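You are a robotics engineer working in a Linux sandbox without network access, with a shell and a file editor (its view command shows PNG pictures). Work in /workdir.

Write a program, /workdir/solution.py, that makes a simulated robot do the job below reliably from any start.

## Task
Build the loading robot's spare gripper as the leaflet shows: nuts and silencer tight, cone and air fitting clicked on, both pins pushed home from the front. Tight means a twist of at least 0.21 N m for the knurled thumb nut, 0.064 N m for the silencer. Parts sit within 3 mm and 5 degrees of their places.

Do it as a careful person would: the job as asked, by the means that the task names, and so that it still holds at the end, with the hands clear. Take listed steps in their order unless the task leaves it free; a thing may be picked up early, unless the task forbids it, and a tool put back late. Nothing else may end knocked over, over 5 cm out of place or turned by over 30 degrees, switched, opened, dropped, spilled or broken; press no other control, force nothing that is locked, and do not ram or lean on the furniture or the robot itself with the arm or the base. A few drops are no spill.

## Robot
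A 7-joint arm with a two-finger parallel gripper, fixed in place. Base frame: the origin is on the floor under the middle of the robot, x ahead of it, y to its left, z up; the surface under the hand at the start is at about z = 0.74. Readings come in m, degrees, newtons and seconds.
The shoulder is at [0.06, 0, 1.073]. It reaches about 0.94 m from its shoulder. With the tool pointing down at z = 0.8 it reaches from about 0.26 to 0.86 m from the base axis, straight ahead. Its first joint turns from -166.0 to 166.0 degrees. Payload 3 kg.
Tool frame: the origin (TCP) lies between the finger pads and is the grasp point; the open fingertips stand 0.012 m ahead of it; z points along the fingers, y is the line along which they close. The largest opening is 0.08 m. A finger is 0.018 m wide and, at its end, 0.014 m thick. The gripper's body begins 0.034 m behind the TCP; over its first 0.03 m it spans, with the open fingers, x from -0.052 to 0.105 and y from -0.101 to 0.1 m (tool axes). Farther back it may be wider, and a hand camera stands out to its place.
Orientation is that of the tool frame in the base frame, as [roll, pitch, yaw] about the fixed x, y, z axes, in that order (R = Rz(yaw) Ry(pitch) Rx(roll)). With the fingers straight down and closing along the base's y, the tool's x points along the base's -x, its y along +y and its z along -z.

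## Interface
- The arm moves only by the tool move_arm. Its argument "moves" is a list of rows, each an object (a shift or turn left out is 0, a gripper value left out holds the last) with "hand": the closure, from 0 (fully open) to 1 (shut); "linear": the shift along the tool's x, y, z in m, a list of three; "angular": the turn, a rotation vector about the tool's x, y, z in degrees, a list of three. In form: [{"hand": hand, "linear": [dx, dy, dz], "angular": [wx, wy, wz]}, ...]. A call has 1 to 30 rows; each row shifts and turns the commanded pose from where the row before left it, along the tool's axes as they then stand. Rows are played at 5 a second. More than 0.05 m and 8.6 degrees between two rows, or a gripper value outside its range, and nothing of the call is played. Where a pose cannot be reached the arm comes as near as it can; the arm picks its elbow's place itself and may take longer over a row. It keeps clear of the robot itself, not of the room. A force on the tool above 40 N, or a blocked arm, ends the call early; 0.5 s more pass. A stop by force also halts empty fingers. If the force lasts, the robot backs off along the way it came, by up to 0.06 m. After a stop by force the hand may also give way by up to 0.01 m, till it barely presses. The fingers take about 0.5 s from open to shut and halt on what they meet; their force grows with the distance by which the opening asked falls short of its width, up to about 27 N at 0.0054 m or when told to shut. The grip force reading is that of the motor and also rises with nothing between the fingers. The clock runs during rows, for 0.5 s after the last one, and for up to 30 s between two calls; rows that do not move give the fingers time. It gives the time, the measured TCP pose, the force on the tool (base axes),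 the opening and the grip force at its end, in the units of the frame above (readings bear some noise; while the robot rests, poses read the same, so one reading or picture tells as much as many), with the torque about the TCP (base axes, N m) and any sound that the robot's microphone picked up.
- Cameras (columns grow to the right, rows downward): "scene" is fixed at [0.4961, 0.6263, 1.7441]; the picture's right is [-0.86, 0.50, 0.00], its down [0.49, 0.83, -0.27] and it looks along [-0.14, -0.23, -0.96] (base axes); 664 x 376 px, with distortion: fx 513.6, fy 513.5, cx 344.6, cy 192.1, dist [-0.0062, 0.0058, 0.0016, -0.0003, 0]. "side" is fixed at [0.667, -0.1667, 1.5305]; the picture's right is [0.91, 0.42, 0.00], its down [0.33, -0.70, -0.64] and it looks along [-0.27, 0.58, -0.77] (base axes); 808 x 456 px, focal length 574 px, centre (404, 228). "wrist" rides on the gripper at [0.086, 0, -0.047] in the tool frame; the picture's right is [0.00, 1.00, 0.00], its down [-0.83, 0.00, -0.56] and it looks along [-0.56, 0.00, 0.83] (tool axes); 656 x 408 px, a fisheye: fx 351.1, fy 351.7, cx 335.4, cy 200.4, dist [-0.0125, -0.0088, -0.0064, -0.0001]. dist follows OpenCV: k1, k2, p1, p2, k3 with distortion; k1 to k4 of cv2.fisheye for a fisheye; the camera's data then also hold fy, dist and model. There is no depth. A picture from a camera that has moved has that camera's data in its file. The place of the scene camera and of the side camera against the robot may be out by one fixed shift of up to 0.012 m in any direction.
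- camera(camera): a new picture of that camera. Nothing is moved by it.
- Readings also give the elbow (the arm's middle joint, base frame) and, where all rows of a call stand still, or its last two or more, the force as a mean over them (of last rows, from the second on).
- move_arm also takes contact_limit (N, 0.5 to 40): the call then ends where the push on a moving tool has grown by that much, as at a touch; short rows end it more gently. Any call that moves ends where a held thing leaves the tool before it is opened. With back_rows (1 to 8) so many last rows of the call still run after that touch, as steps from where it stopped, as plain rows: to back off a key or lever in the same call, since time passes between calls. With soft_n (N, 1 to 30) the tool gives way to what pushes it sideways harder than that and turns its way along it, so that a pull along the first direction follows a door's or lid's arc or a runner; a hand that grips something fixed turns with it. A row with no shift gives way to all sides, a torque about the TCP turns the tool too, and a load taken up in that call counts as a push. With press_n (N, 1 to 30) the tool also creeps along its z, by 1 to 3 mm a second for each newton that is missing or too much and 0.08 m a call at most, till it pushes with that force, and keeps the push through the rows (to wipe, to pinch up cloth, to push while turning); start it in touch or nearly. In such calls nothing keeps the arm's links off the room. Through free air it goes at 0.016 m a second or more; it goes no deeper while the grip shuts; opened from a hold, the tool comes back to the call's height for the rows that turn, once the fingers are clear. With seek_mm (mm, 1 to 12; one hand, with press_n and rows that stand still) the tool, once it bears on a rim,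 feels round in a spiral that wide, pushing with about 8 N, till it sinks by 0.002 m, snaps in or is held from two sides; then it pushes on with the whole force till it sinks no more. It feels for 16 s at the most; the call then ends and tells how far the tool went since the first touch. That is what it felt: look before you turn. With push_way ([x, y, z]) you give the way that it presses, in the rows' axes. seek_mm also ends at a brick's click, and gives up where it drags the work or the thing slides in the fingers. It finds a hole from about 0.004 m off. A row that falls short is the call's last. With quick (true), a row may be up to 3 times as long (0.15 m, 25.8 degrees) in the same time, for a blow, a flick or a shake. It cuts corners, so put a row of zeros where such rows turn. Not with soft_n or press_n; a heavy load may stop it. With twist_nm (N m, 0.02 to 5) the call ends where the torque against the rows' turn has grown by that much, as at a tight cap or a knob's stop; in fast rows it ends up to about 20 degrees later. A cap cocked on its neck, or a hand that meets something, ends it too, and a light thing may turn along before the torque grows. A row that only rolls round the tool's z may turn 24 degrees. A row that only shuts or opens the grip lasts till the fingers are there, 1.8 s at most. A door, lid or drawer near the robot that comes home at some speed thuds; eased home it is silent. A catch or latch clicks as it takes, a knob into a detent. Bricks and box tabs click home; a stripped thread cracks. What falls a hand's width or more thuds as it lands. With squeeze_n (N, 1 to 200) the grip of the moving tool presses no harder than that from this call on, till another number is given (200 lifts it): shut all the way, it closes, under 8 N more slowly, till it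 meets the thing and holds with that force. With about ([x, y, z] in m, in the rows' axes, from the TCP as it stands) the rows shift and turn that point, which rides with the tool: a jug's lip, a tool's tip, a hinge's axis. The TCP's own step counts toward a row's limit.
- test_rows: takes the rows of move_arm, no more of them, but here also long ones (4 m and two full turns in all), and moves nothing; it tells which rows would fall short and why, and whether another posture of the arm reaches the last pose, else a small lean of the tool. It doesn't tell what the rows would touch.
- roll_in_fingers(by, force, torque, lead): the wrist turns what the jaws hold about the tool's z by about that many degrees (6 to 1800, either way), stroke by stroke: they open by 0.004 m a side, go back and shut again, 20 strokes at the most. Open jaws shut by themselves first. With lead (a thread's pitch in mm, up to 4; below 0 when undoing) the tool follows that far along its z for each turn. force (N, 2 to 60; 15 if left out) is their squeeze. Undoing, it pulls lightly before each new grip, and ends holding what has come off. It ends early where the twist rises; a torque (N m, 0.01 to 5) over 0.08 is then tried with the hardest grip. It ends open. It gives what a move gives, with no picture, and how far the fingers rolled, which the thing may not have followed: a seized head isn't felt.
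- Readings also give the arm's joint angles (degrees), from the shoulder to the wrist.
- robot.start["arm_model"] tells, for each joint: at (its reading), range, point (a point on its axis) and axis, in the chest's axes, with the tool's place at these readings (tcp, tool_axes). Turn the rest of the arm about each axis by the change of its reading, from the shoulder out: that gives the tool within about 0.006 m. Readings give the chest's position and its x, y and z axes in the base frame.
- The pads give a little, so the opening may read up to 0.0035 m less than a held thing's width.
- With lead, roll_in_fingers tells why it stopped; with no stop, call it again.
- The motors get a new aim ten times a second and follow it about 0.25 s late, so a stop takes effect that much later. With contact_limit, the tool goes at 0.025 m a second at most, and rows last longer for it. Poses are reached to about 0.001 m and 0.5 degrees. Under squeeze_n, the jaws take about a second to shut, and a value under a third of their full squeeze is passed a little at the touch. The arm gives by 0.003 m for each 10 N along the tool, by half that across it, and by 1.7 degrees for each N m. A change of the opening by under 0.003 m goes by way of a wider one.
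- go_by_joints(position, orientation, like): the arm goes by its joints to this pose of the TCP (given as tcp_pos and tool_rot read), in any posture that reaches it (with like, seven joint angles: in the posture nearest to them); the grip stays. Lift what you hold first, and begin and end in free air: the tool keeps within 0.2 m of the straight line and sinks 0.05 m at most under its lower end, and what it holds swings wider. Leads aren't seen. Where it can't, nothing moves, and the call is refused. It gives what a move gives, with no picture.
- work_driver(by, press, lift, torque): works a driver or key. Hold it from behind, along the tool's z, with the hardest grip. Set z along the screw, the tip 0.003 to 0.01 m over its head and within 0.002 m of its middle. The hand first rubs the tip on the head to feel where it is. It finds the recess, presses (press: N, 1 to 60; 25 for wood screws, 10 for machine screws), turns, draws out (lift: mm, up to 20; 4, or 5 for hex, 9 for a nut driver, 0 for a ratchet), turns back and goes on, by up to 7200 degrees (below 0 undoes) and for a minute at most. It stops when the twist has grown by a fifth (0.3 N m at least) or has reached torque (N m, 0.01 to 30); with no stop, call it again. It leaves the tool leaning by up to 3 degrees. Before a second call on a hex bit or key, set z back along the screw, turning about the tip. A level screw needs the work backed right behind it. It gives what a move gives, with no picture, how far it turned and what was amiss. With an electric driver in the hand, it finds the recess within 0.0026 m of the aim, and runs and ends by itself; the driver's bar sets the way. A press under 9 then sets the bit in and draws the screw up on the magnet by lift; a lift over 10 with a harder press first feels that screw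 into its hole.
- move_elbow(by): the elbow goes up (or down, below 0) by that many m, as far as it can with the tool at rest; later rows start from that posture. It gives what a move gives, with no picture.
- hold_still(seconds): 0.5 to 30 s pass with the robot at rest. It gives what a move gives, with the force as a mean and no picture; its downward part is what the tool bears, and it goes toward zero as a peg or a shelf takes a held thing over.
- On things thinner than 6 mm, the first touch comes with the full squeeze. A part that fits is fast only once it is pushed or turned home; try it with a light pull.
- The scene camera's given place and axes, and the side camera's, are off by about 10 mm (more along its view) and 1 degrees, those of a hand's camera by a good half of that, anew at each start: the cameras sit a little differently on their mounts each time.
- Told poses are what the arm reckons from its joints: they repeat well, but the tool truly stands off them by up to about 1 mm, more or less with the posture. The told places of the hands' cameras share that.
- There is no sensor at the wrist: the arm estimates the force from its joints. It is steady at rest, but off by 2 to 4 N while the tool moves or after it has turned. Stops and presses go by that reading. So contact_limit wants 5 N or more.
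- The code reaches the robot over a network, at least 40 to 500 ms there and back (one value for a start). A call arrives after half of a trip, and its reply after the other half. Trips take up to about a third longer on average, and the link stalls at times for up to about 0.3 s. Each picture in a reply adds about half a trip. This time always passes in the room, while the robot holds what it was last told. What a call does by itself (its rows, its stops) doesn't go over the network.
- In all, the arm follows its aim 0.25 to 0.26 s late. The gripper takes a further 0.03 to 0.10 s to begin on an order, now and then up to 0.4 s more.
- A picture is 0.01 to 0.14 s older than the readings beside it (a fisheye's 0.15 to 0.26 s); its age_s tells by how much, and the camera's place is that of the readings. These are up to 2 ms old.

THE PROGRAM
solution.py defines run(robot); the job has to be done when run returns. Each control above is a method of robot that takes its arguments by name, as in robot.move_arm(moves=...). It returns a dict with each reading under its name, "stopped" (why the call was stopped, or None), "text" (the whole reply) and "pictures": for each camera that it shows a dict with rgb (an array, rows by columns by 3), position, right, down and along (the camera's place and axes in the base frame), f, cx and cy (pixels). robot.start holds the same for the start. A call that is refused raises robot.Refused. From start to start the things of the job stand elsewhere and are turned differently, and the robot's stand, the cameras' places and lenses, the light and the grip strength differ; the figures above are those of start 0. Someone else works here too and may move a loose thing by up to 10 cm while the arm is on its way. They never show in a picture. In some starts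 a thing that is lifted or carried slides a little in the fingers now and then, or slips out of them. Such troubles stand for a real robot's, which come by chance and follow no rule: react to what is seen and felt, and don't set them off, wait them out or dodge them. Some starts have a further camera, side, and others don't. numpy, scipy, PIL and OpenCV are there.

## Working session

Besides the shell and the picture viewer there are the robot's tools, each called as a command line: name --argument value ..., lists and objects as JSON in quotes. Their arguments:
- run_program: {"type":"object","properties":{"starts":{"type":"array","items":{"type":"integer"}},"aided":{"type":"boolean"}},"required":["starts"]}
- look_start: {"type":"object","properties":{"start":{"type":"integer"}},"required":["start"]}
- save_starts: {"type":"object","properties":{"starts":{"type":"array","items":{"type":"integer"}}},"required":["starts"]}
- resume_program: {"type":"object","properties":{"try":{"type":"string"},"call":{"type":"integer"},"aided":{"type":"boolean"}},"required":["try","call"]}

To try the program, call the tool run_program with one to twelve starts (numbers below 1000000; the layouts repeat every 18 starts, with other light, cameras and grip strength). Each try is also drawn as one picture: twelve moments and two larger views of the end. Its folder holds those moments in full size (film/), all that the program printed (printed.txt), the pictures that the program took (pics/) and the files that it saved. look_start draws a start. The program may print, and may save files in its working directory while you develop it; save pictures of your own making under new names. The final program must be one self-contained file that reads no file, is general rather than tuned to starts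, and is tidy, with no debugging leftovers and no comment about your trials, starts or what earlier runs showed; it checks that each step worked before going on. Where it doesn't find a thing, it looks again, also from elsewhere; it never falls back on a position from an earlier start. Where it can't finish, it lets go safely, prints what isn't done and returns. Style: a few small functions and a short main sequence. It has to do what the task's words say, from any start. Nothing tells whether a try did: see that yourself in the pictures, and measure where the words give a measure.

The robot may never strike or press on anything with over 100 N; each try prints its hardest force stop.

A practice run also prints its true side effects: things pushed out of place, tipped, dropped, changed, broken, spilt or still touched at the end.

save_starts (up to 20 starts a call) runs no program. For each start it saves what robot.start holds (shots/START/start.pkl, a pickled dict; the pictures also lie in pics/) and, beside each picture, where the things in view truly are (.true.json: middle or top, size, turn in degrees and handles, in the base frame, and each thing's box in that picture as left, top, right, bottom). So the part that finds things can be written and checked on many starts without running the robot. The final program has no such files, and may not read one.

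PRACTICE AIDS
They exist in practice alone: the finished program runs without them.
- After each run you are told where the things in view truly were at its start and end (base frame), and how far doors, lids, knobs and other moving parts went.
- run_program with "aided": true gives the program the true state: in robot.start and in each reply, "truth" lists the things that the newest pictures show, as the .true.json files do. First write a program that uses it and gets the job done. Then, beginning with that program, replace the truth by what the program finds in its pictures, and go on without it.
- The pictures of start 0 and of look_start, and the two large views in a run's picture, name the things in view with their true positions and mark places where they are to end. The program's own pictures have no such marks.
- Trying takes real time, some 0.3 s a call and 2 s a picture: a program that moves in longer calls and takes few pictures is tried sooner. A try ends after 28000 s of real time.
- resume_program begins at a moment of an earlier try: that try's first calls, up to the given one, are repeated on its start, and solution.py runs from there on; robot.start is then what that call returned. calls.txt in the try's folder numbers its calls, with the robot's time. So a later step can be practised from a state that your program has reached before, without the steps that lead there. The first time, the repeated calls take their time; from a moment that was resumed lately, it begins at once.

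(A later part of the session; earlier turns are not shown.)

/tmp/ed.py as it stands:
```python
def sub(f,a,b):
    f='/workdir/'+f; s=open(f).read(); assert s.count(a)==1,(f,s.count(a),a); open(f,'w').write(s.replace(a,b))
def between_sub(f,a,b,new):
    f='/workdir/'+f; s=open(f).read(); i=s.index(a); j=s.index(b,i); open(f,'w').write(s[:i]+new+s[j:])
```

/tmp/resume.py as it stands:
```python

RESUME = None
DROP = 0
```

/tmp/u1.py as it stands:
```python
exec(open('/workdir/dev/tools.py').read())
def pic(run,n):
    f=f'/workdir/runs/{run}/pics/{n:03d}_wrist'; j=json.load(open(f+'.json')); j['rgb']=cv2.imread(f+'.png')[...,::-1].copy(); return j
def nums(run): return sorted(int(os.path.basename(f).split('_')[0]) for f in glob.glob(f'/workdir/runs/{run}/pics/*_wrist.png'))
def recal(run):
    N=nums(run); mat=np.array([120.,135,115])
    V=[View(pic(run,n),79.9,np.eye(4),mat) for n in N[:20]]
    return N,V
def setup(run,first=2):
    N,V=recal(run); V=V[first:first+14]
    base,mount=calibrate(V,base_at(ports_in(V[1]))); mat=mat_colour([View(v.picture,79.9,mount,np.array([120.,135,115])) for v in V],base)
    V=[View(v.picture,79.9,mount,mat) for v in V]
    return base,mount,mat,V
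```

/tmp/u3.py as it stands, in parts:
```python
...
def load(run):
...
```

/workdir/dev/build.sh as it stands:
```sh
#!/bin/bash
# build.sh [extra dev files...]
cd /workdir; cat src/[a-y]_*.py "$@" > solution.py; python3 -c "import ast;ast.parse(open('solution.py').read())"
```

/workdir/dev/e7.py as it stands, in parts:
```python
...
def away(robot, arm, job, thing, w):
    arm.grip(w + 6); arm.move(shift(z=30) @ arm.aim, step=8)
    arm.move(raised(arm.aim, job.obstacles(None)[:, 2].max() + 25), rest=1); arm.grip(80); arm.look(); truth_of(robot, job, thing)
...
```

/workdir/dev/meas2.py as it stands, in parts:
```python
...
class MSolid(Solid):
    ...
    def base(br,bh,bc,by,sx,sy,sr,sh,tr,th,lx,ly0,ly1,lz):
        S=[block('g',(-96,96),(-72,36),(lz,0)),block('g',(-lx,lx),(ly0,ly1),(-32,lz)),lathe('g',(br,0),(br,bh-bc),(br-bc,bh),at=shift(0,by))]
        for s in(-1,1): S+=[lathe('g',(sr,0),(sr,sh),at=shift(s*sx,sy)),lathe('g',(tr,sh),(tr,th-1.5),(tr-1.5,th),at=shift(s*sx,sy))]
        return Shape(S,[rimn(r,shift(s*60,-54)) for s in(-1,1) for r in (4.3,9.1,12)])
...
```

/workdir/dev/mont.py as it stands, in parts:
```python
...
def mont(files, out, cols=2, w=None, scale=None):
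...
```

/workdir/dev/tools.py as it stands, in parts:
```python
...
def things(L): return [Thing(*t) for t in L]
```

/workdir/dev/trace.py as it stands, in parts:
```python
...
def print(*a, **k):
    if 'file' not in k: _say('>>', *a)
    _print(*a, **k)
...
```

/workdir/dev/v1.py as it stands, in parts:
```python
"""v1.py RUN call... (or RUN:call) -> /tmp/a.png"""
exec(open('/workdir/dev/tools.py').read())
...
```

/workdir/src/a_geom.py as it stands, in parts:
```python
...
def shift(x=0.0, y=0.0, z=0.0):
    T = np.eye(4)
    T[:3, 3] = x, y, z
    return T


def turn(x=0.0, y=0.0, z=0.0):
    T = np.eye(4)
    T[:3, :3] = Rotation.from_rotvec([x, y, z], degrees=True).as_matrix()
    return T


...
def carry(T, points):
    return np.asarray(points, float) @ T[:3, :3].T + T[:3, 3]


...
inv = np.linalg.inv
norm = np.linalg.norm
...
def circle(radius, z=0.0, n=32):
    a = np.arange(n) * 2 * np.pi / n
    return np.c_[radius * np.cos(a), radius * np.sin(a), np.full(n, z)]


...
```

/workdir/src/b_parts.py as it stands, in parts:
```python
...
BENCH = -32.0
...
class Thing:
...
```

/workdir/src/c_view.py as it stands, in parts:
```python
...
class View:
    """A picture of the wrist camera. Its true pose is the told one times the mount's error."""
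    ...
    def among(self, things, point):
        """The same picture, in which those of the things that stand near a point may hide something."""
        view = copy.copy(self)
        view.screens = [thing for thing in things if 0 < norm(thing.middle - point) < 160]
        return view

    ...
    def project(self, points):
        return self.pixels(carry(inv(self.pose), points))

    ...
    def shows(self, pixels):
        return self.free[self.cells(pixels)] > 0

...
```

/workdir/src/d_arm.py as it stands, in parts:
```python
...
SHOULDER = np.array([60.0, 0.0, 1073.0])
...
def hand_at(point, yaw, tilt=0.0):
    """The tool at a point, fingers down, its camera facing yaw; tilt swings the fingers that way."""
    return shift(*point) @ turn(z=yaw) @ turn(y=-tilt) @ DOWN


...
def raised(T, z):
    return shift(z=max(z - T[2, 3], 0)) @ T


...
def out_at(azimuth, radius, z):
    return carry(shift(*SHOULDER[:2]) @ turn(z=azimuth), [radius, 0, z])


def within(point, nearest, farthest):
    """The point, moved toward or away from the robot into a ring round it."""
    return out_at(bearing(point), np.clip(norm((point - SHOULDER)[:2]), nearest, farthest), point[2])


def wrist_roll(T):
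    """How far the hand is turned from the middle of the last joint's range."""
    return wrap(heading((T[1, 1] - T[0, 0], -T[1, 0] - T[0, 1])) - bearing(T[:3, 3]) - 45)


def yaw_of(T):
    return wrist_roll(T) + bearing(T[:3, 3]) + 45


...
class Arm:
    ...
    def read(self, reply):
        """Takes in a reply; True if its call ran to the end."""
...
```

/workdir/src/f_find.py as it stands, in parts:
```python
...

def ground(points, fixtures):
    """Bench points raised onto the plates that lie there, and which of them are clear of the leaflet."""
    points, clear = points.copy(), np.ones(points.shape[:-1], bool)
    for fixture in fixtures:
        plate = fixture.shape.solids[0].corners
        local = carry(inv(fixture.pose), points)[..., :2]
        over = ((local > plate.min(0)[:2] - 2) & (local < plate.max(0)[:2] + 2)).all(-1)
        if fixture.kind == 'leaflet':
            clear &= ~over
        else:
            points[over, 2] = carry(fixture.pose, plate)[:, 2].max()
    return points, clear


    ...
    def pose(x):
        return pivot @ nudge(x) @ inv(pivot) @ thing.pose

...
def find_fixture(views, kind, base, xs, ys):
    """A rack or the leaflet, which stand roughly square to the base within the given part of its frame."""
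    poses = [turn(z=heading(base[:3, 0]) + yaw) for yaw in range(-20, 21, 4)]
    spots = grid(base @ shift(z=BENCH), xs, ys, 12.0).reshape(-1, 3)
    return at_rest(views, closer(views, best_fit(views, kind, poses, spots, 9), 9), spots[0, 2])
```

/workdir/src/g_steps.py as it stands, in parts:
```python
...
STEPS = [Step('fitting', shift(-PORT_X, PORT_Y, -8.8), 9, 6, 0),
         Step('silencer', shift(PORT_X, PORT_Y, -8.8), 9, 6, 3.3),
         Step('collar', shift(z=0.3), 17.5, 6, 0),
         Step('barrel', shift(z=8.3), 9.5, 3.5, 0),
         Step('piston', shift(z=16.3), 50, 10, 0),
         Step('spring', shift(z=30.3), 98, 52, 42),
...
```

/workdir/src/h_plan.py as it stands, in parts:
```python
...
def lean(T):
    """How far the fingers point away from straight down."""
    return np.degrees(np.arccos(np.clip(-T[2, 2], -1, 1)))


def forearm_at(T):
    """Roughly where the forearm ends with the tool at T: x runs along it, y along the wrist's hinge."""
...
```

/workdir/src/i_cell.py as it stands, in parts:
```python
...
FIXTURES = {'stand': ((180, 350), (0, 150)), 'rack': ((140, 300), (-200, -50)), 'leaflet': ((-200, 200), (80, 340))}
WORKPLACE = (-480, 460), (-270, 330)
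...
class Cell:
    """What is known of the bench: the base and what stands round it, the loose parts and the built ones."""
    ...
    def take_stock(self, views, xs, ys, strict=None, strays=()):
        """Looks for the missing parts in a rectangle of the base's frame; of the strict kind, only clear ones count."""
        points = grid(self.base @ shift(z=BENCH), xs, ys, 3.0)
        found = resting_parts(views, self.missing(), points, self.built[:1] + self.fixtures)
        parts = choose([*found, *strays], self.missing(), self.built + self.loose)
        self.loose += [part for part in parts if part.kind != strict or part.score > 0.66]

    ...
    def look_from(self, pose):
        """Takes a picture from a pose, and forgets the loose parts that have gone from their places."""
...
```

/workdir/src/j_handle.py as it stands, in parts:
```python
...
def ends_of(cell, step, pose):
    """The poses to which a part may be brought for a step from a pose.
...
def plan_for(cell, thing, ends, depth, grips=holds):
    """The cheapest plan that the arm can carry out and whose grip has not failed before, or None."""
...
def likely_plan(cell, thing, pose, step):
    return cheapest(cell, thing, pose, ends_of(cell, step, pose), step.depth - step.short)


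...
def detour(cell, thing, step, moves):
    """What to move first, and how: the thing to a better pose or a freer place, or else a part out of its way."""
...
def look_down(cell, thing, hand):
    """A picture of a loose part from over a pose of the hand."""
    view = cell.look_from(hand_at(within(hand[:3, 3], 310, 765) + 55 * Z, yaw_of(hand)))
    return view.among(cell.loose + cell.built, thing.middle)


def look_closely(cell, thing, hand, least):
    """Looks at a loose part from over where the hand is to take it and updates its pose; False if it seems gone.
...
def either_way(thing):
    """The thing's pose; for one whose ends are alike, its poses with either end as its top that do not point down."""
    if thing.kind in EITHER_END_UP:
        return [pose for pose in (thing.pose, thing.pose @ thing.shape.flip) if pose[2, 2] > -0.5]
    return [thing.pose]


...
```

run_program --starts '[330,331,332,333,334,335,336,337,338,339,340,341]'

```text
start 330: the program ran to its end; ended at 1326 s after 787 calls; force stops 0; side effects: none; picture: runs/023_start330/film.png
truly, at the start (base frame, m): seal collar middle [0.215, 0.584, 0.744], turned 132.0 degrees; cylinder barrel middle [0.53, 0.483, 0.769], turned -12.0 degrees; piston middle [0.418, 0.602, 0.796], turned -167.0 degrees; return spring middle [0.385, 0.33, 0.756], turned 170.0 degrees; gripper head middle [0.192, 0.458, 0.758], turned 124.0 degrees; rod bush middle [0.334, 0.697, 0.759], turned 87.0 degrees; gripper jaw middle [0.472, 0.523, 0.782], turned 62.0 degrees; lock pin middle [0.424, 0.269, 0.756], turned -45.0 degrees; jaw pad middle [0.513, 0.16, 0.757], turned 130.0 degrees; gripper jaw middle [0.505, 0.368, 0.782], turned 131.0 degrees; lock pin middle [0.466,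 0.227, 0.756], turned -45.0 degrees; jaw pad middle [0.302, 0.364, 0.757], turned -68.0 degrees; drive cone middle [0.205, 0.8, 0.754], turned -7.0 degrees; knurled thumb nut middle [0.119, 0.635, 0.75], turned -62.0 degrees; knurled thumb nut middle [0.125, 0.761, 0.75], turned -5.0 degrees; air fitting middle [0.657, 0.3, 0.752], turned -167.0 degrees
truly, at the end (base frame, m): seal collar middle [0.378, 0.492, 0.776], turned 29.0 degrees; cylinder barrel middle [0.378, 0.492, 0.809], turned 108.0 degrees; piston middle [0.379, 0.492, 0.844], turned -179.0 degrees; return spring middle [0.38, 0.493, 0.818], turned -133.0 degrees; gripper head middle [0.378, 0.492, 0.857], turned 135.0 degrees; rod bush middle [0.379, 0.492, 0.86], turned 177.0 degrees; gripper jaw middle [0.4, 0.47, 0.895], turned -45.0 degrees; lock pin middle [0.346, 0.504, 0.864], turned -47.0 degrees; jaw pad middle [0.357, 0.515, 0.925], turned 135.0 degrees; gripper jaw middle [0.356, 0.514, 0.895], turned 135.0 degrees; lock pin middle [0.391, 0.461, 0.864], turned -43.0 degrees; jaw pad middle [0.401, 0.47, 0.925], turned -45.0 degrees; drive cone middle [0.379, 0.492, 0.9], turned -2.0 degrees; knurled thumb nut middle [0.322, 0.548, 0.863], turned -20.0 degrees; knurled thumb nut middle [0.435, 0.435, 0.863], turned 31.0 degrees; air fitting middle [0.298, 0.496, 0.781], turned -130.0 degrees
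Trying again: the fingers did not close on the fitting.
The gripper is built.

start 331: the program ran to its end; ended at 1651 s after 838 calls; force stops 0; side effects: none; picture: runs/023_start331/film.png
truly, at the start (base frame, m): seal collar middle [0.008, 0.755, 0.744], turned 168.0 degrees; cylinder barrel middle [0.115, 0.527, 0.769], turned -153.0 degrees; piston middle [-0.055, 0.677, 0.796], turned 79.0 degrees; return spring middle [0.379, 0.362, 0.756], turned 109.0 degrees; gripper head middle [0.219, 0.345, 0.758], turned -43.0 degrees; rod bush middle [0.256, 0.668, 0.759], turned -175.0 degrees; gripper jaw middle [0.533, 0.328, 0.786], turned 66.0 degrees; lock pin middle [0.353, 0.269, 0.756], turned -45.0 degrees; jaw pad middle [0.487, 0.255, 0.757], turned -63.0 degrees; gripper jaw middle [0.469, 0.52, 0.782], turned 83.0 degrees; lock pin middle [0.395, 0.227, 0.756], turned -45.0 degrees; jaw pad middle [0.368, 0.601, 0.757], turned 23.0 degrees; drive cone middle [0.133, 0.765, 0.754], turned 151.0 degrees; knurled thumb nut middle [0.146, 0.664, 0.75], turned -26.0 degrees; knurled thumb nut middle [-0.028, 0.599, 0.75], turned -74.0 degrees; air fitting middle [0.6, 0.363, 0.748], turned -48.0 degrees
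truly, at the end (base frame, m): seal collar middle [0.308, 0.492, 0.776], turned 161.0 degrees; cylinder barrel middle [0.307, 0.491, 0.809], turned -159.0 degrees; piston middle [0.307, 0.492, 0.844], turned 44.0 degrees; return spring middle [0.306, 0.491, 0.818], turned 57.0 degrees; gripper head middle [0.308, 0.492, 0.857], turned -45.0 degrees; rod bush middle [0.308, 0.492, 0.86], turned 65.0 degrees; gripper jaw middle [0.286, 0.514, 0.895], turned 135.0 degrees; lock pin middle [0.277, 0.505, 0.864], turned -47.0 degrees; jaw pad middle [0.286, 0.513, 0.925], turned -45.0 degrees; gripper jaw middle [0.33, 0.47, 0.895], turned 135.0 degrees; lock pin middle [0.321, 0.461, 0.864], turned -43.0 degrees; jaw pad middle [0.33, 0.47, 0.925], turned 135.0 degrees; drive cone middle [0.307, 0.492, 0.9], turned 147.0 degrees; knurled thumb nut middle [0.364, 0.435, 0.863], turned -4.0 degrees; knurled thumb nut middle [0.251, 0.548, 0.863], turned -50.0 degrees; air fitting middle [0.227, 0.496, 0.781], turned -55.0 degrees
Trying again: the bush slipped out of the fingers.
The gripper is built.

start 332: the program ran to its end; ended at 1185 s after 771 calls; force stops 2, the hardest at 40 N; side effects: none; picture: runs/023_start332/film.png
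truly, at the start (base frame, m): seal collar middle [0.691, 0.482, 0.744], turned 170.0 degrees; cylinder barrel middle [0.586, 0.345, 0.769], turned 70.0 degrees; piston middle [0.693, 0.331, 0.796], turned -109.0 degrees; return spring middle [0.373, 0.528, 0.756], turned 151.0 degrees; gripper head middle [0.419, 0.168, 0.758], turned 93.0 degrees; rod bush middle [0.351, 0.265, 0.759], turned -159.0 degrees; gripper jaw middle [0.481, -0.224, 0.782], turned 104.0 degrees; lock pin middle [0.44, -0.059, 0.756], turned -90.0 degrees; jaw pad middle [0.528, -0.1, 0.757], turned 132.0 degrees; gripper jaw middle [0.665, 0.138, 0.782], turned -107.0 degrees; lock pin middle [0.44, -0.119, 0.756], turned -90.0 degrees; jaw pad middle [0.565, -0.163, 0.757], turned -85.0 degrees; drive cone middle [0.52, 0.403, 0.754], turned -88.0 degrees; knurled thumb nut middle [0.488, 0.285, 0.75], turned -74.0 degrees; knurled thumb nut middle [0.448, 0.443, 0.75], turned -103.0 degrees; air fitting middle [0.64, -0.17, 0.765], turned -90.0 degrees
truly, at the end (base frame, m): seal collar middle [0.565, 0.13, 0.776], turned 160.0 degrees; cylinder barrel middle [0.565, 0.13, 0.809], turned 60.0 degrees; piston middle [0.565, 0.129, 0.844], turned -124.0 degrees; return spring middle [0.565, 0.13, 0.818], turned 115.0 degrees; gripper head middle [0.565, 0.13, 0.857], turned 90.0 degrees; rod bush middle [0.565, 0.13, 0.86], turned -135.0 degrees; gripper jaw middle [0.565, 0.161, 0.895], turned -90.0 degrees; lock pin middle [0.552, 0.161, 0.864], turned -92.0 degrees; jaw pad middle [0.566, 0.099, 0.925], turned 90.0 degrees; gripper jaw middle [0.566, 0.099, 0.895], turned 90.0 degrees; lock pin middle [0.553, 0.099, 0.864], turned -88.0 degrees; jaw pad middle [0.566, 0.161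, 0.925], turned -90.0 degrees; drive cone middle [0.565, 0.129, 0.9], turned -114.0 degrees; knurled thumb nut middle [0.565, 0.05, 0.863], turned 4.0 degrees; knurled thumb nut middle [0.565, 0.21, 0.863], turned -73.0 degrees; air fitting middle [0.511, 0.19, 0.781], turned -16.0 degrees
The gripper is built.

start 333: the program ran to its end; ended at 1375 s after 847 calls; force stops 1, the hardest at 40 N; side effects: none; picture: runs/023_start333/film.png
truly, at the start (base frame, m): seal collar middle [0.148, 0.703, 0.744], turned -73.0 degrees; cylinder barrel middle [0.126, 0.432, 0.769], turned 13.0 degrees; piston middle [0.418, 0.571, 0.796], turned -21.0 degrees; return spring middle [0.354, 0.603, 0.756], turned -147.0 degrees; gripper head middle [0.292, 0.289, 0.758], turned -38.0 degrees; rod bush middle [0.27, 0.543, 0.759], turned 157.0 degrees; gripper jaw middle [0.713, 0.353, 0.782], turned -170.0 degrees; lock pin middle [0.424, 0.198, 0.756], turned -45.0 degrees; jaw pad middle [0.235, 0.507, 0.757], turned -111.0 degrees; gripper jaw middle [0.394, 0.124, 0.782], turned 25.0 degrees; lock pin middle [0.466, 0.156, 0.756], turned -45.0 degrees; jaw pad middle [0.617, 0.135, 0.757], turned 5.0 degrees; drive cone middle [0.252, 0.608, 0.754], turned -25.0 degrees; knurled thumb nut middle [0.045, 0.473, 0.75], turned -39.0 degrees; knurled thumb nut middle [0.179, 0.543, 0.75], turned -57.0 degrees; air fitting middle [0.666, 0.297, 0.748], turned 135.0 degrees
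truly, at the end (base frame, m): seal collar middle [0.378, 0.421, 0.776], turned -75.0 degrees; cylinder barrel middle [0.379, 0.42, 0.809], turned -11.0 degrees; piston middle [0.379, 0.42, 0.844], turned -31.0 degrees; return spring middle [0.379, 0.42, 0.818], turned 161.0 degrees; gripper head middle [0.378, 0.42, 0.857], turned -45.0 degrees; rod bush middle [0.379, 0.42, 0.86], turned -147.0 degrees; gripper jaw middle [0.4, 0.399, 0.895], turned 135.0 degrees; lock pin middle [0.347, 0.434, 0.864], turned -48.0 degrees; jaw pad middle [0.4, 0.399, 0.925], turned -45.0 degrees; gripper jaw middle [0.357, 0.443, 0.895], turned 135.0 degrees; lock pin middle [0.391, 0.389, 0.864], turned -45.0 degrees; jaw pad middle [0.357, 0.443, 0.925], turned 135.0 degrees; drive cone middle [0.379, 0.42, 0.9], turned -32.0 degrees; knurled thumb nut middle [0.322, 0.477, 0.863], turned 11.0 degrees; knurled thumb nut middle [0.435, 0.364, 0.863], turned -38.0 degrees; air fitting middle [0.298, 0.425, 0.781], turned 92.0 degrees
The gripper is built.

start 334: the program ran to its end; ended at 1239 s after 789 calls; force stops 0; side effects: none; picture: runs/023_start334/film.png
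truly, at the start (base frame, m): seal collar middle [0.456, 0.503, 0.744], turned 119.0 degrees; cylinder barrel middle [0.618, 0.229, 0.769], turned 95.0 degrees; piston middle [0.345, 0.474, 0.796], turned -24.0 degrees; return spring middle [0.317, 0.181, 0.756], turned 30.0 degrees; gripper head middle [0.38, 0.138, 0.758], turned -85.0 degrees; rod bush middle [0.588, 0.334, 0.759], turned 2.0 degrees; gripper jaw middle [0.514, -0.183, 0.782], turned -138.0 degrees; lock pin middle [0.39, -0.059, 0.756], turned -90.0 degrees; jaw pad middle [0.662, -0.022, 0.757], turned -125.0 degrees; gripper jaw middle [0.643, 0.056, 0.782], turned 132.0 degrees; lock pin middle [0.39, -0.119, 0.756], turned -90.0 degrees; jaw pad middle [0.613, 0.163, 0.757], turned -40.0 degrees; drive cone middle [0.447, 0.397, 0.754], turned 82.0 degrees; knurled thumb nut middle [0.372, 0.299, 0.75], turned -129.0 degrees; knurled thumb nut middle [0.394, 0.387, 0.75], turned -76.0 degrees; air fitting middle [0.57, -0.161, 0.762], turned 93.0 degrees
truly, at the end (base frame, m): seal collar middle [0.516, 0.13, 0.776], turned 96.0 degrees; cylinder barrel middle [0.516, 0.13, 0.809], turned 100.0 degrees; piston middle [0.515, 0.13, 0.844], turned -56.0 degrees; return spring middle [0.517, 0.129, 0.818], turned 58.0 degrees; gripper head middle [0.515, 0.131, 0.857], turned -90.0 degrees; rod bush middle [0.515, 0.13, 0.86], turned 77.0 degrees; gripper jaw middle [0.515, 0.161, 0.895], turned -90.0 degrees; lock pin middle [0.502, 0.161, 0.864], turned -91.0 degrees; jaw pad middle [0.515, 0.161, 0.925], turned -90.0 degrees; gripper jaw middle [0.515, 0.099, 0.895], turned -90.0 degrees; lock pin middle [0.502, 0.099, 0.864], turned -88.0 degrees; jaw pad middle [0.515, 0.1, 0.925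], turned -90.0 degrees; drive cone middle [0.515, 0.13, 0.9], turned 61.0 degrees; knurled thumb nut middle [0.515, 0.21, 0.863], turned -94.0 degrees; knurled thumb nut middle [0.515, 0.05, 0.863], turned -20.0 degrees; air fitting middle [0.461, 0.19, 0.781], turned -156.0 degrees
The gripper is built.

start 335: the simulator could not run this start; take another

start 336: the program ran to its end; ended at 2088 s after 1216 calls; force stops 1, the hardest at 40 N; side effects: grip pin1 on the floor; picture: runs/023_start336/film.png
truly, at the start (base frame, m): seal collar middle [0.108, 0.526, 0.744], turned 27.0 degrees; cylinder barrel middle [0.233, 0.616, 0.769], turned 160.0 degrees; piston middle [0.195, 0.807, 0.796], turned 125.0 degrees; return spring middle [0.2, 0.538, 0.756], turned 156.0 degrees; gripper head middle [0.221, 0.385, 0.758], turned -36.0 degrees; rod bush middle [0.275, 0.564, 0.759], turned -178.0 degrees; gripper jaw middle [0.636, 0.394, 0.782], turned 143.0 degrees; lock pin middle [0.374, 0.196, 0.756], turned 140.0 degrees; jaw pad middle [0.311, 0.272, 0.757], turned 67.0 degrees; gripper jaw middle [0.459, 0.451, 0.756], turned 44.0 degrees; lock pin middle [0.431, 0.191, 0.756], turned -45.0 degrees; jaw pad middle [0.49, 0.28, 0.757], turned 1.0 degrees; drive cone middle [0.139, 0.711, 0.754], turned 60.0 degrees; knurled thumb nut middle [0.143, 0.58, 0.75], turned -43.0 degrees; knurled thumb nut middle [0.032, 0.558, 0.75], turned -12.0 degrees; air fitting middle [0.608, 0.297, 0.765], turned -45.0 degrees
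truly, at the end (base frame, m): seal collar middle [0.343, 0.456, 0.776], turned 9.0 degrees; cylinder barrel middle [0.343, 0.457, 0.809], turned 157.0 degrees; piston middle [0.342, 0.457, 0.844], turned 144.0 degrees; return spring middle [0.342, 0.455, 0.818], turned -114.0 degrees; gripper head middle [0.342, 0.456, 0.857], turned -45.0 degrees; rod bush middle [0.342, 0.456, 0.86], turned 160.0 degrees; gripper jaw middle [0.32, 0.478, 0.895], turned 135.0 degrees; lock pin middle [0.311, 0.469, 0.864], turned -47.0 degrees; jaw pad middle [0.311, 0.272, 0.757], turned 67.0 degrees; gripper jaw middle [0.364, 0.434, 0.895], turned 135.0 degrees; lock pin middle [0.566, 0.322, 0.008], turned 171.0 degrees; jaw pad middle [0.489, 0.281, 0.757], turned 1.0 degrees; drive cone middle [0.342, 0.457, 0.9], turned 63.0 degrees; knurled thumb nut middle [0.399, 0.4, 0.863], turned 8.0 degrees; knurled thumb nut middle [0.286, 0.513, 0.863], turned 35.0 degrees; air fitting middle [0.262, 0.46, 0.781], turned 120.0 degrees
Trying again: the silencer slipped out of the fingers.
Trying again: the silencer slipped out of the fingers.
Trying again: the fingers did not close on the collar.
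Trying again: the pin slipped out of the fingers.
Trying again: the pin is not to be found.
Trying again: the pin is not to be found.
Trying again: the pin is not to be found.
Trying again: the pin is not to be found.
Trying again: the pin is not to be found.
Trying again: the pin is not to be found.
Trying again: the pin is not to be found.
Trying again: the pin is not to be found.
Trying again: the pin is not to be found.
Stopped: the pin is not in its place.
Not fitted: pin, pad, pad.

start 337: the program ran to its end; ended at 1284 s after 822 calls; force stops 1, the hardest at 40 N; side effects: none; picture: runs/023_start337/film.png
truly, at the start (base frame, m): seal collar middle [0.408, 0.551, 0.744], turned 96.0 degrees; cylinder barrel middle [0.213, 0.503, 0.769], turned -69.0 degrees; piston middle [0.132, 0.74, 0.796], turned 136.0 degrees; return spring middle [0.08, 0.489, 0.756], turned -162.0 degrees; gripper head middle [0.286, 0.339, 0.758], turned -47.0 degrees; rod bush middle [0.146, 0.58, 0.759], turned 63.0 degrees; gripper jaw middle [0.383, 0.134, 0.782], turned -145.0 degrees; lock pin middle [0.424, 0.198, 0.756], turned -45.0 degrees; jaw pad middle [0.692, 0.377, 0.757], turned -62.0 degrees; gripper jaw middle [0.52, 0.239, 0.782], turned 108.0 degrees; lock pin middle [0.466, 0.156, 0.756], turned -45.0 degrees; jaw pad middle [0.62, 0.178, 0.757], turned 57.0 degrees; drive cone middle [0.161, 0.655, 0.754], turned -43.0 degrees; knurled thumb nut middle [0.154, 0.434, 0.75], turned -50.0 degrees; knurled thumb nut middle [0.05, 0.59, 0.75], turned -60.0 degrees; air fitting middle [0.643, 0.262, 0.765], turned -45.0 degrees
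truly, at the end (base frame, m): seal collar middle [0.379, 0.42, 0.776], turned 99.0 degrees; cylinder barrel middle [0.378, 0.42, 0.809], turned -92.0 degrees; piston middle [0.378, 0.42, 0.844], turned 114.0 degrees; return spring middle [0.377, 0.419, 0.818], turned 168.0 degrees; gripper head middle [0.379, 0.42, 0.857], turned -45.0 degrees; rod bush middle [0.378, 0.42, 0.86], turned 94.0 degrees; gripper jaw middle [0.357, 0.442, 0.895], turned -45.0 degrees; lock pin middle [0.392, 0.39, 0.864], turned -43.0 degrees; jaw pad middle [0.357, 0.443, 0.925], turned -45.0 degrees; gripper jaw middle [0.401, 0.399, 0.895], turned 135.0 degrees; lock pin middle [0.349, 0.433, 0.864], turned -47.0 degrees; jaw pad middle [0.401, 0.399, 0.925], turned 134.0 degrees; drive cone middle [0.378, 0.42, 0.9], turned -66.0 degrees; knurled thumb nut middle [0.435, 0.364, 0.863], turned -36.0 degrees; knurled thumb nut middle [0.322, 0.477, 0.863], turned -23.0 degrees; air fitting middle [0.298, 0.425, 0.781], turned 25.0 degrees
The gripper is built.

start 338: the program ran to its end; ended at 1584 s after 850 calls; force stops 3, the hardest at 40 N; side effects: none; picture: runs/023_start338/film.png
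truly, at the start (base frame, m): seal collar middle [0.373, -0.009, 0.744], turned -171.0 degrees; cylinder barrel middle [0.562, -0.052, 0.769], turned -101.0 degrees; piston middle [0.503, -0.325, 0.796], turned -19.0 degrees; return spring middle [0.567, -0.154, 0.756], turned 21.0 degrees; gripper head middle [0.325, -0.195, 0.758], turned 165.0 degrees; rod bush middle [0.43, -0.362, 0.759], turned 41.0 degrees; gripper jaw middle [0.09, -0.5, 0.782], turned 59.0 degrees; lock pin middle [0.042, -0.374, 0.748], turned -68.0 degrees; jaw pad middle [0.355, -0.504, 0.757], turned -133.0 degrees; gripper jaw middle [0.403, -0.399, 0.782], turned -103.0 degrees; lock pin middle [0.015, -0.466, 0.756], turned -135.0 degrees; jaw pad middle [0.29, -0.581, 0.757], turned 32.0 degrees; drive cone middle [0.493, -0.253, 0.754], turned 154.0 degrees; knurled thumb nut middle [0.473, -0.163, 0.75], turned -140.0 degrees; knurled thumb nut middle [0.469, -0.055, 0.75], turned 164.0 degrees; air fitting middle [0.12, -0.643, 0.765], turned -135.0 degrees
truly, at the end (base frame, m): seal collar middle [0.279, -0.379, 0.776], turned 171.0 degrees; cylinder barrel middle [0.279, -0.379, 0.809], turned -117.0 degrees; piston middle [0.28, -0.38, 0.844], turned -40.0 degrees; return spring middle [0.279, -0.38, 0.818], turned 31.0 degrees; gripper head middle [0.279, -0.379, 0.857], turned -135.0 degrees; rod bush middle [0.279, -0.379, 0.86], turned 52.0 degrees; gripper jaw middle [0.301, -0.357, 0.895], turned -135.0 degrees; lock pin middle [0.248, -0.392, 0.864], turned -135.0 degrees; jaw pad middle [0.258, -0.401, 0.925], turned -135.0 degrees; gripper jaw middle [0.258, -0.4, 0.895], turned -135.0 degrees; lock pin middle [0.293, -0.348, 0.864], turned -137.0 degrees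; jaw pad middle [0.302, -0.357, 0.925], turned 45.0 degrees; drive cone middle [0.28, -0.38, 0.9], turned 112.0 degrees; knurled thumb nut middle [0.336, -0.322, 0.863], turned -72.0 degrees; knurled thumb nut middle [0.223, -0.435, 0.863], turned -129.0 degrees; air fitting middle [0.284, -0.298, 0.781], turned -3.0 degrees
The gripper is built.

start 339: the program ran to its end; ended at 978 s after 630 calls; force stops 0; side effects: none; picture: runs/023_start339/film.png
truly, at the start (base frame, m): seal collar middle [0.013, 0.541, 0.744], turned 179.0 degrees; cylinder barrel middle [0.241, 0.599, 0.769], turned -98.0 degrees; piston middle [0.183, 0.527, 0.796], turned -41.0 degrees; return spring middle [0.13, 0.482, 0.756], turned 53.0 degrees; gripper head middle [0.26, 0.291, 0.758], turned 114.0 degrees; rod bush middle [0.176, 0.432, 0.759], turned -29.0 degrees; gripper jaw middle [0.444, 0.547, 0.782], turned -36.0 degrees; lock pin middle [0.398, 0.205, 0.751], turned -119.0 degrees; jaw pad middle [0.617, 0.394, 0.757], turned 5.0 degrees; gripper jaw middle [0.541, 0.451, 0.782], turned -37.0 degrees; lock pin middle [0.466, 0.156, 0.756], turned -45.0 degrees; jaw pad middle [0.769, 0.324, 0.757], turned 5.0 degrees; drive cone middle [0.142, 0.56, 0.754], turned -58.0 degrees; knurled thumb nut middle [0.109, 0.527, 0.75], turned -45.0 degrees; knurled thumb nut middle [0.073, 0.603, 0.75], turned 123.0 degrees; air fitting middle [0.623, 0.287, 0.762], turned -51.0 degrees
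truly, at the end (base frame, m): seal collar middle [0.378, 0.42, 0.776], turned 150.0 degrees; cylinder barrel middle [0.219, 0.869, 0.764], turned -90.0 degrees; piston middle [0.18, 0.524, 0.796], turned -37.0 degrees; return spring middle [0.13, 0.482, 0.756], turned 53.0 degrees; gripper head middle [0.26, 0.291, 0.758], turned 114.0 degrees; rod bush middle [0.176, 0.432, 0.759], turned -29.0 degrees; gripper jaw middle [0.444, 0.547, 0.782], turned -36.0 degrees; lock pin middle [0.398, 0.205, 0.751], turned -119.0 degrees; jaw pad middle [0.617, 0.394, 0.757], turned 5.0 degrees; gripper jaw middle [0.541, 0.451, 0.782], turned -37.0 degrees; lock pin middle [0.466, 0.156, 0.756], turned -45.0 degrees; jaw pad middle [0.769, 0.324, 0.757], turned 5.0 degrees; drive cone middle [0.142, 0.56, 0.754], turned -58.0 degrees; knurled thumb nut middle [0.109, 0.527, 0.75], turned -45.0 degrees; knurled thumb nut middle [0.073, 0.603, 0.75], turned 123.0 degrees; air fitting middle [0.298, 0.425, 0.781], turned 110.0 degrees
Trying again: the barrel slipped out of the fingers.
Trying again: the barrel is not to be found.
Trying again: the barrel is not to be found.
Trying again: the barrel is not to be found.
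Trying again: the barrel is not to be found.
Trying again: the barrel is not to be found.
Trying again: the barrel is not to be found.
Trying again: the barrel is not to be found.
Trying again: the barrel is not to be found.
Trying again: the barrel is not to be found.
Stopped: the barrel is not in its place.
Not fitted: barrel, piston, spring, head, nut, nut, bush, cone, jaw, jaw, pin, pin, pad, pad.

start 340: the program ran to its end; ended at 1360 s after 823 calls; force stops 0; side effects: none; picture: runs/023_start340/film.png
truly, at the start (base frame, m): seal collar middle [0.503, 0.356, 0.744], turned -173.0 degrees; cylinder barrel middle [0.804, 0.009, 0.769], turned -126.0 degrees; piston middle [0.762, 0.141, 0.796], turned 10.0 degrees; return spring middle [0.696, 0.368, 0.756], turned -29.0 degrees; gripper head middle [0.507, 0.003, 0.758], turned 109.0 degrees; rod bush middle [0.785, 0.232, 0.759], turned -178.0 degrees; gripper jaw middle [0.726, 0.081, 0.782], turned -27.0 degrees; lock pin middle [0.54, -0.26, 0.756], turned -90.0 degrees; jaw pad middle [0.81, -0.18, 0.757], turned -89.0 degrees; gripper jaw middle [0.633, -0.323, 0.782], turned 177.0 degrees; lock pin middle [0.54, -0.32, 0.756], turned -90.0 degrees; jaw pad middle [0.799, -0.102, 0.757], turned 134.0 degrees; drive cone middle [0.689, 0.188, 0.754], turned -119.0 degrees; knurled thumb nut middle [0.638, 0.116, 0.75], turned -101.0 degrees; knurled thumb nut middle [0.534, 0.273, 0.75], turned -84.0 degrees; air fitting middle [0.74, -0.37, 0.765], turned -90.0 degrees
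truly, at the end (base frame, m): seal collar middle [0.665, -0.071, 0.776], turned 176.0 degrees; cylinder barrel middle [0.664, -0.07, 0.809], turned -84.0 degrees; piston middle [0.664, -0.07, 0.844], turned -1.0 degrees; return spring middle [0.664, -0.07, 0.818], turned -72.0 degrees; gripper head middle [0.665, -0.071, 0.857], turned 90.0 degrees; rod bush middle [0.664, -0.07, 0.86], turned -136.0 degrees; gripper jaw middle [0.665, -0.102, 0.895], turned -91.0 degrees; lock pin middle [0.652, -0.102, 0.864], turned -89.0 degrees; jaw pad middle [0.666, -0.04, 0.925], turned -90.0 degrees; gripper jaw middle [0.665, -0.04, 0.895], turned -90.0 degrees; lock pin middle [0.653, -0.039, 0.864], turned -93.0 degrees; jaw pad middle [0.665, -0.102, 0.925], turned -91.0 degrees; drive cone middle [0.664, -0.07, 0.9], turned -172.0 degrees; knurled thumb nut middle [0.665, -0.15, 0.863], turned 41.0 degrees; knurled thumb nut middle [0.665, 0.01, 0.863], turned -29.0 degrees; air fitting middle [0.611, -0.01, 0.781], turned -46.0 degrees
The gripper is built.

start 341: the program ran to its end; ended at 1143 s after 764 calls; force stops 0; side effects: none; picture: runs/023_start341/film.png
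truly, at the start (base frame, m): seal collar middle [0.407, 0.582, 0.744], turned -69.0 degrees; cylinder barrel middle [0.242, 0.493, 0.769], turned 110.0 degrees; piston middle [0.205, 0.432, 0.796], turned 121.0 degrees; return spring middle [0.557, 0.222, 0.756], turned 129.0 degrees; gripper head middle [0.319, 0.273, 0.758], turned -43.0 degrees; rod bush middle [0.355, 0.664, 0.759], turned 9.0 degrees; gripper jaw middle [0.562, 0.055, 0.782], turned 120.0 degrees; lock pin middle [0.459, 0.163, 0.756], turned -45.0 degrees; jaw pad middle [0.698, 0.307, 0.757], turned -69.0 degrees; gripper jaw middle [0.445, 0.491, 0.782], turned -12.0 degrees; lock pin middle [0.502, 0.121, 0.756], turned -45.0 degrees; jaw pad middle [0.251, 0.269, 0.757], turned 48.0 degrees; drive cone middle [0.238, 0.64, 0.754], turned 129.0 degrees; knurled thumb nut middle [0.13, 0.421, 0.75], turned -30.0 degrees; knurled thumb nut middle [0.112, 0.557, 0.75], turned -44.0 degrees; air fitting middle [0.679, 0.226, 0.765], turned -45.0 degrees
truly, at the end (base frame, m): seal collar middle [0.414, 0.385, 0.776], turned -52.0 degrees; cylinder barrel middle [0.414, 0.386, 0.809], turned 104.0 degrees; piston middle [0.414, 0.386, 0.844], turned 87.0 degrees; return spring middle [0.415, 0.386, 0.818], turned 153.0 degrees; gripper head middle [0.413, 0.386, 0.857], turned -45.0 degrees; rod bush middle [0.414, 0.386, 0.86], turned 59.0 degrees; gripper jaw middle [0.392, 0.408, 0.895], turned -45.0 degrees; lock pin middle [0.427, 0.355, 0.864], turned -43.0 degrees; jaw pad middle [0.392, 0.408, 0.925], turned -45.0 degrees; gripper jaw middle [0.436, 0.364, 0.895], turned -45.0 degrees; lock pin middle [0.383, 0.399, 0.864], turned -47.0 degrees; jaw pad middle [0.436, 0.364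, 0.925], turned -45.0 degrees; drive cone middle [0.414, 0.386, 0.9], turned 93.0 degrees; knurled thumb nut middle [0.47, 0.329, 0.863], turned 35.0 degrees; knurled thumb nut middle [0.357, 0.442, 0.863], turned 20.0 degrees; air fitting middle [0.333, 0.39, 0.781], turned -54.0 degrees
The gripper is built.
```

```bash
cd /workdir; export OMP_NUM_THREADS=1; python3 - <<'E'
exec(open('/tmp/u1.py').read())
run='023_start339'; N=nums(run)
for first in range(1,7):
    try: base,mount,mat,V=setup(run,first); break
    except Exception as e: print(first,e)
P=np.array([219,869,764.]); print('barrel in base',carry(inv(base),P),'radius',norm((P-SHOULDER)[:2]))
L=[]
for n in N[first+14:]:
    v=View(pic(run,n),8,mount,mat); px=v.project(P)
    if v.shows(px): L.append((norm(v.pose[:3,3]-P),n,px.round()))
print(len(N),[(round(d),n) for d,n,p in L][:40])
pickle.dump((base,mount,mat,first),open('/tmp/c339.pkl','wb'))
ims=[]
for d,n,px in sorted(L,key=lambda t:t[0])[:12:2]:
    im=cv2.imread(f'/workdir/runs/{run}/pics/{n:03d}_wrist.png'); cv2.circle(im,tuple(px.astype(int)),40,(0,255,255),1); cv2.putText(im,f'{n} {d:.0f}',(5,20),0,.6,(255,255,255),2); ims.append(im)
mont(ims,'/tmp/a.png',2)
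E
```

```text
barrel in base [-429.21  204.4    -7.96] radius 883.4262844176643
207 [(475, 42), (534, 69), (657, 124), (624, 138), (656, 260), (551, 282), (554, 299), (446, 305), (547, 307), (545, 310), (446, 312), (426, 314), (479, 316), (497, 329), (224, 331), (451, 333), (435, 335), (225, 339), (452, 341), (436, 344), (226, 348), (452, 350), (436, 352), (226, 356), (585, 358), (451, 365), (436, 367), (225, 371), (452, 373), (436, 375), (225, 379), (452, 382), (436, 384), (225, 388), (451, 390), (435, 392), (225, 396), (451, 405), (436, 409), (226, 413)]
```

View /tmp/a.png

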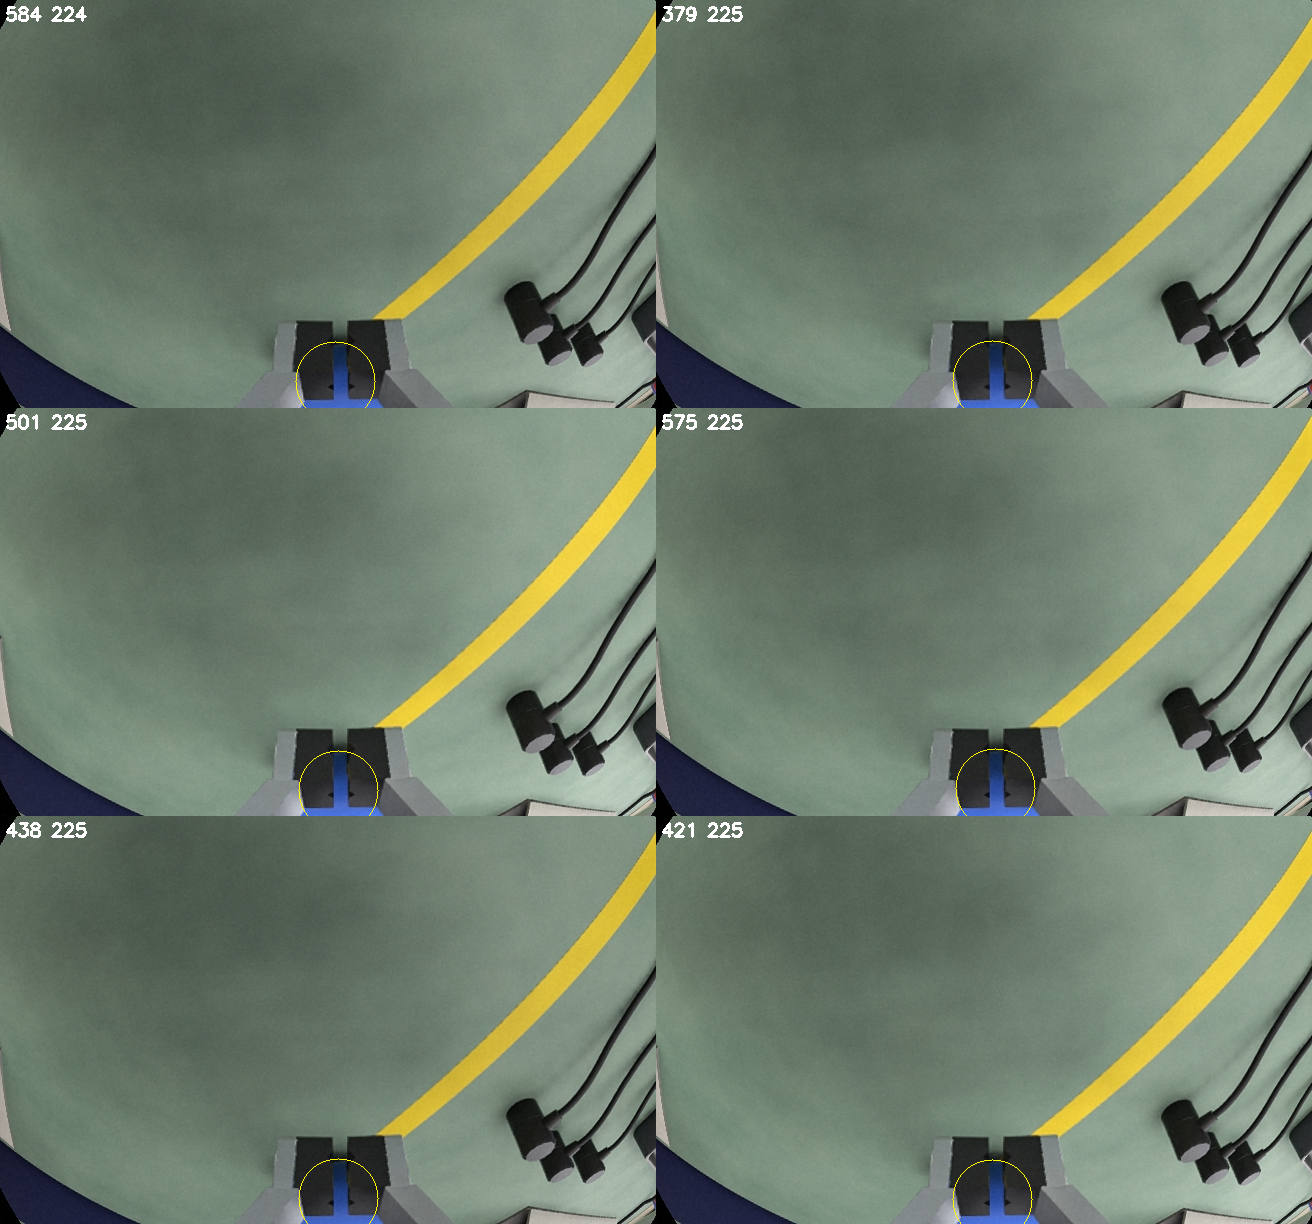

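```bash
cd /workdir; export OMP_NUM_THREADS=1; python3 - <<'E'
exec(open('/tmp/ed.py').read())
between_sub('src/j_handle.py','def look_down(','def look_closely(','''def look_down(cell, thing, hand):
    """A picture of a loose part from over a pose of the hand, leaning out toward it where that is far away."""
    point = within(hand[:3, 3], 310, np.inf)
    leant = turn(*0.22 * np.cross(point - within(point, 310, 765), Z))
    view = cell.look_from(shift(*point) @ leant @ hand_at(55 * Z, yaw_of(hand)))
    return view.among(cell.loose + cell.built, thing.middle)


''')
E
cat > /tmp/u4.py <<'E'
exec(open('/tmp/u1.py').read())
run='023_start339'; base,mount,mat,V=setup(run,pickle.load(open('/tmp/c339.pkl','rb'))[3])
class A:
    def reaches(s,*a): return True
c=Cell.__new__(Cell); c.arm=A(); c.base=base; c.floor=base[2,3]+BENCH; c.built=[Thing('base',base)]; c.loose=[]; c.load=None; c.failed_grips=[]; c.headroom=12
c.fixtures=[find_fixture(V[5:],k,base,*w) for k,w in FIXTURES.items()]
c.take_stock(V,*WORKPLACE)
c.loose=[t for t in c.loose if t.kind not in('fitting','silencer','collar','barrel')]; c.built+=[Thing(s.kind,base@s.seat) for s in STEPS[:3]]
st=dict(base=base,mount=mount,mat=mat,truth=None,**{n:[(t.kind,t.pose) for t in getattr(c,n)] for n in('built','loose','fixtures')})
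pickle.dump(st,open('/tmp/st339.pkl','wb'))
E
python3 /tmp/u4.py; cat > /tmp/u5.py <<'E'
exec(open('/tmp/u1.py').read())
st=pickle.load(open('/tmp/st339.pkl','rb')); base=st['base']
class A:
    def reaches(s,*a): return True
c=Cell.__new__(Cell); c.arm=A(); c.base=base; c.floor=base[2,3]+BENCH; c.load=None; c.failed_grips=[]; c.headroom=12
for n in('built','loose','fixtures'): setattr(c,n,things(st[n]))
def span(T): return norm(forearm_at(T)[:3,3]-SHOULDER)
def tryit(t):
    step=[s for s in STEPS if s.kind==t.kind][0]; c.loose.append(t)
    try:
        opts=[(likely_plan(c,t,p,step),p) for p in either_way(t)]; pl,t.pose=min(opts,key=lambda o:o[0].cost)
        p=plan_for(c,t,ends_of(c,step,t.pose),step.depth-step.short)
        if p: return f'direct c{p.cost:.0f} lean {lean(p.hand):.0f} span {span(p.hand):.0f}'
        o,p=detour(c,t,step,0); return f'detour {p.grips.__name__} c{p.cost:.0f} lean {lean(p.hand):.0f} span {span(p.hand):.0f}'
    except Trouble as e: return 'NONE'
    finally: c.loose.pop()
E
python3 - <<'E'
exec(open('/tmp/u5.py').read())
print([t.kind for t in c.loose])
t=Thing('barrel',shift(219,869,763.4)@turn(x=90)@shift(z=-29)); t0=time.process_time(); print(tryit(t),time.process_time()-t0)
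for r in (765,800,830,860,883,900):
  for yaw in (0,90,180,-90):
    point=out_at(80,r,750); leant = turn(*0.22 * np.cross(point - within(point, 310, 765), Z)); T=shift(*point) @ leant @ hand_at(55 * Z, 80+yaw)
    print(r,yaw,round(lean(T)),round(span(T)),round(wrist_roll(T)),round(span(raised(T,c.floor+135))),end=' | ')
  print()
E
```

```text
['pad', 'head', 'pad', 'bush', 'cone', 'nut', 'nut', 'jaw', 'spring', 'pin', 'jaw', 'piston', 'pin']
direct c32 lean 40 span 713 0.1469629990000001
765 0 0 679 -45 677 | 765 90 0 679 45 677 | 765 180 0 679 135 677 | 765 -90 0 679 -135 677 | 
800 0 8 681 -45 677 | 800 90 8 681 45 677 | 800 180 8 681 135 677 | 800 -90 8 681 -135 677 | 
830 0 14 685 -45 679 | 830 90 14 685 45 679 | 830 180 14 685 135 679 | 830 -90 14 685 -135 679 | 
860 0 21 692 -45 684 | 860 90 21 692 45 684 | 860 180 21 692 135 684 | 860 -90 21 692 -135 684 | 
883 0 26 699 -45 690 | 883 90 26 699 45 690 | 883 180 26 699 135 690 | 883 -90 26 699 -135 690 | 
900 0 30 706 -45 695 | 900 90 30 706 45 695 | 900 180 30 706 135 695 | 900 -90 30 706 -135 695 | 
```

```bash
cd /workdir; sed -n 255,300p runs/023_start339/calls.txt | awk '{printf "%s:%s:%s ", $1,$2,substr($4,1,4)}'; python3 - <<'E'
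import pickle
st=pickle.load(open('/tmp/st339.pkl','rb')); st.pop('truth')
open('/tmp/resume.py','w').write(f'\nRESUME = ({pickle.dumps(st)!r}, 0, 1)\nDROP = 0\n')
E
dev/build.sh /tmp/resume.py dev/trace.py; echo; grep -n camera runs/023_start339/calls.txt | awk -F: '{printf "%s ",$1}' | cut -c1-300
```

```text
255:414.0:move 256:415.5:move 257:416.8:move 258:418.0:move 259:420.4:move 260:421.5:move 261:424.1:move 262:424.2:came 263:426.4:move 264:426.5:came 265:428.2:move 266:430.3:go_b 267:432.9:move 268:433.0:came 269:435.4:move 270:435.5:came 271:438.2:move 272:438.3:came 273:442.6:move 274:442.7:came 275:445.0:move 276:445.1:came 277:447.8:move 278:447.9:came 279:450.8:move 280:450.9:came 281:453.9:move 282:453.9:came 283:456.7:move 284:456.8:came 285:459.9:move 286:460.0:came 287:463.1:move 288:463.2:came 289:465.9:move 290:466.0:came 291:471.0:move 292:471.1:came 293:474.4:move 294:474.5:came 295:476.2:move 296:476.3:came 297:478.2:move 298:478.3:came 299:482.3:move 300:482.4:came 
2 4 6 8 10 12 14 16 18 20 24 26 28 30 34 36 47 55 59 61 63 65 67 79 85 87 89 91 101 113 226 228 238 246 248 262 264 268 270 272 274 276 278 280 282 284 286 288 290 292 294 296 298 300 302 304 306 308 310 312 314 316 318 320 324 326 328 330 332 334 336 338 340 342 344 346 348 350 352 354 356 360 362 
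```

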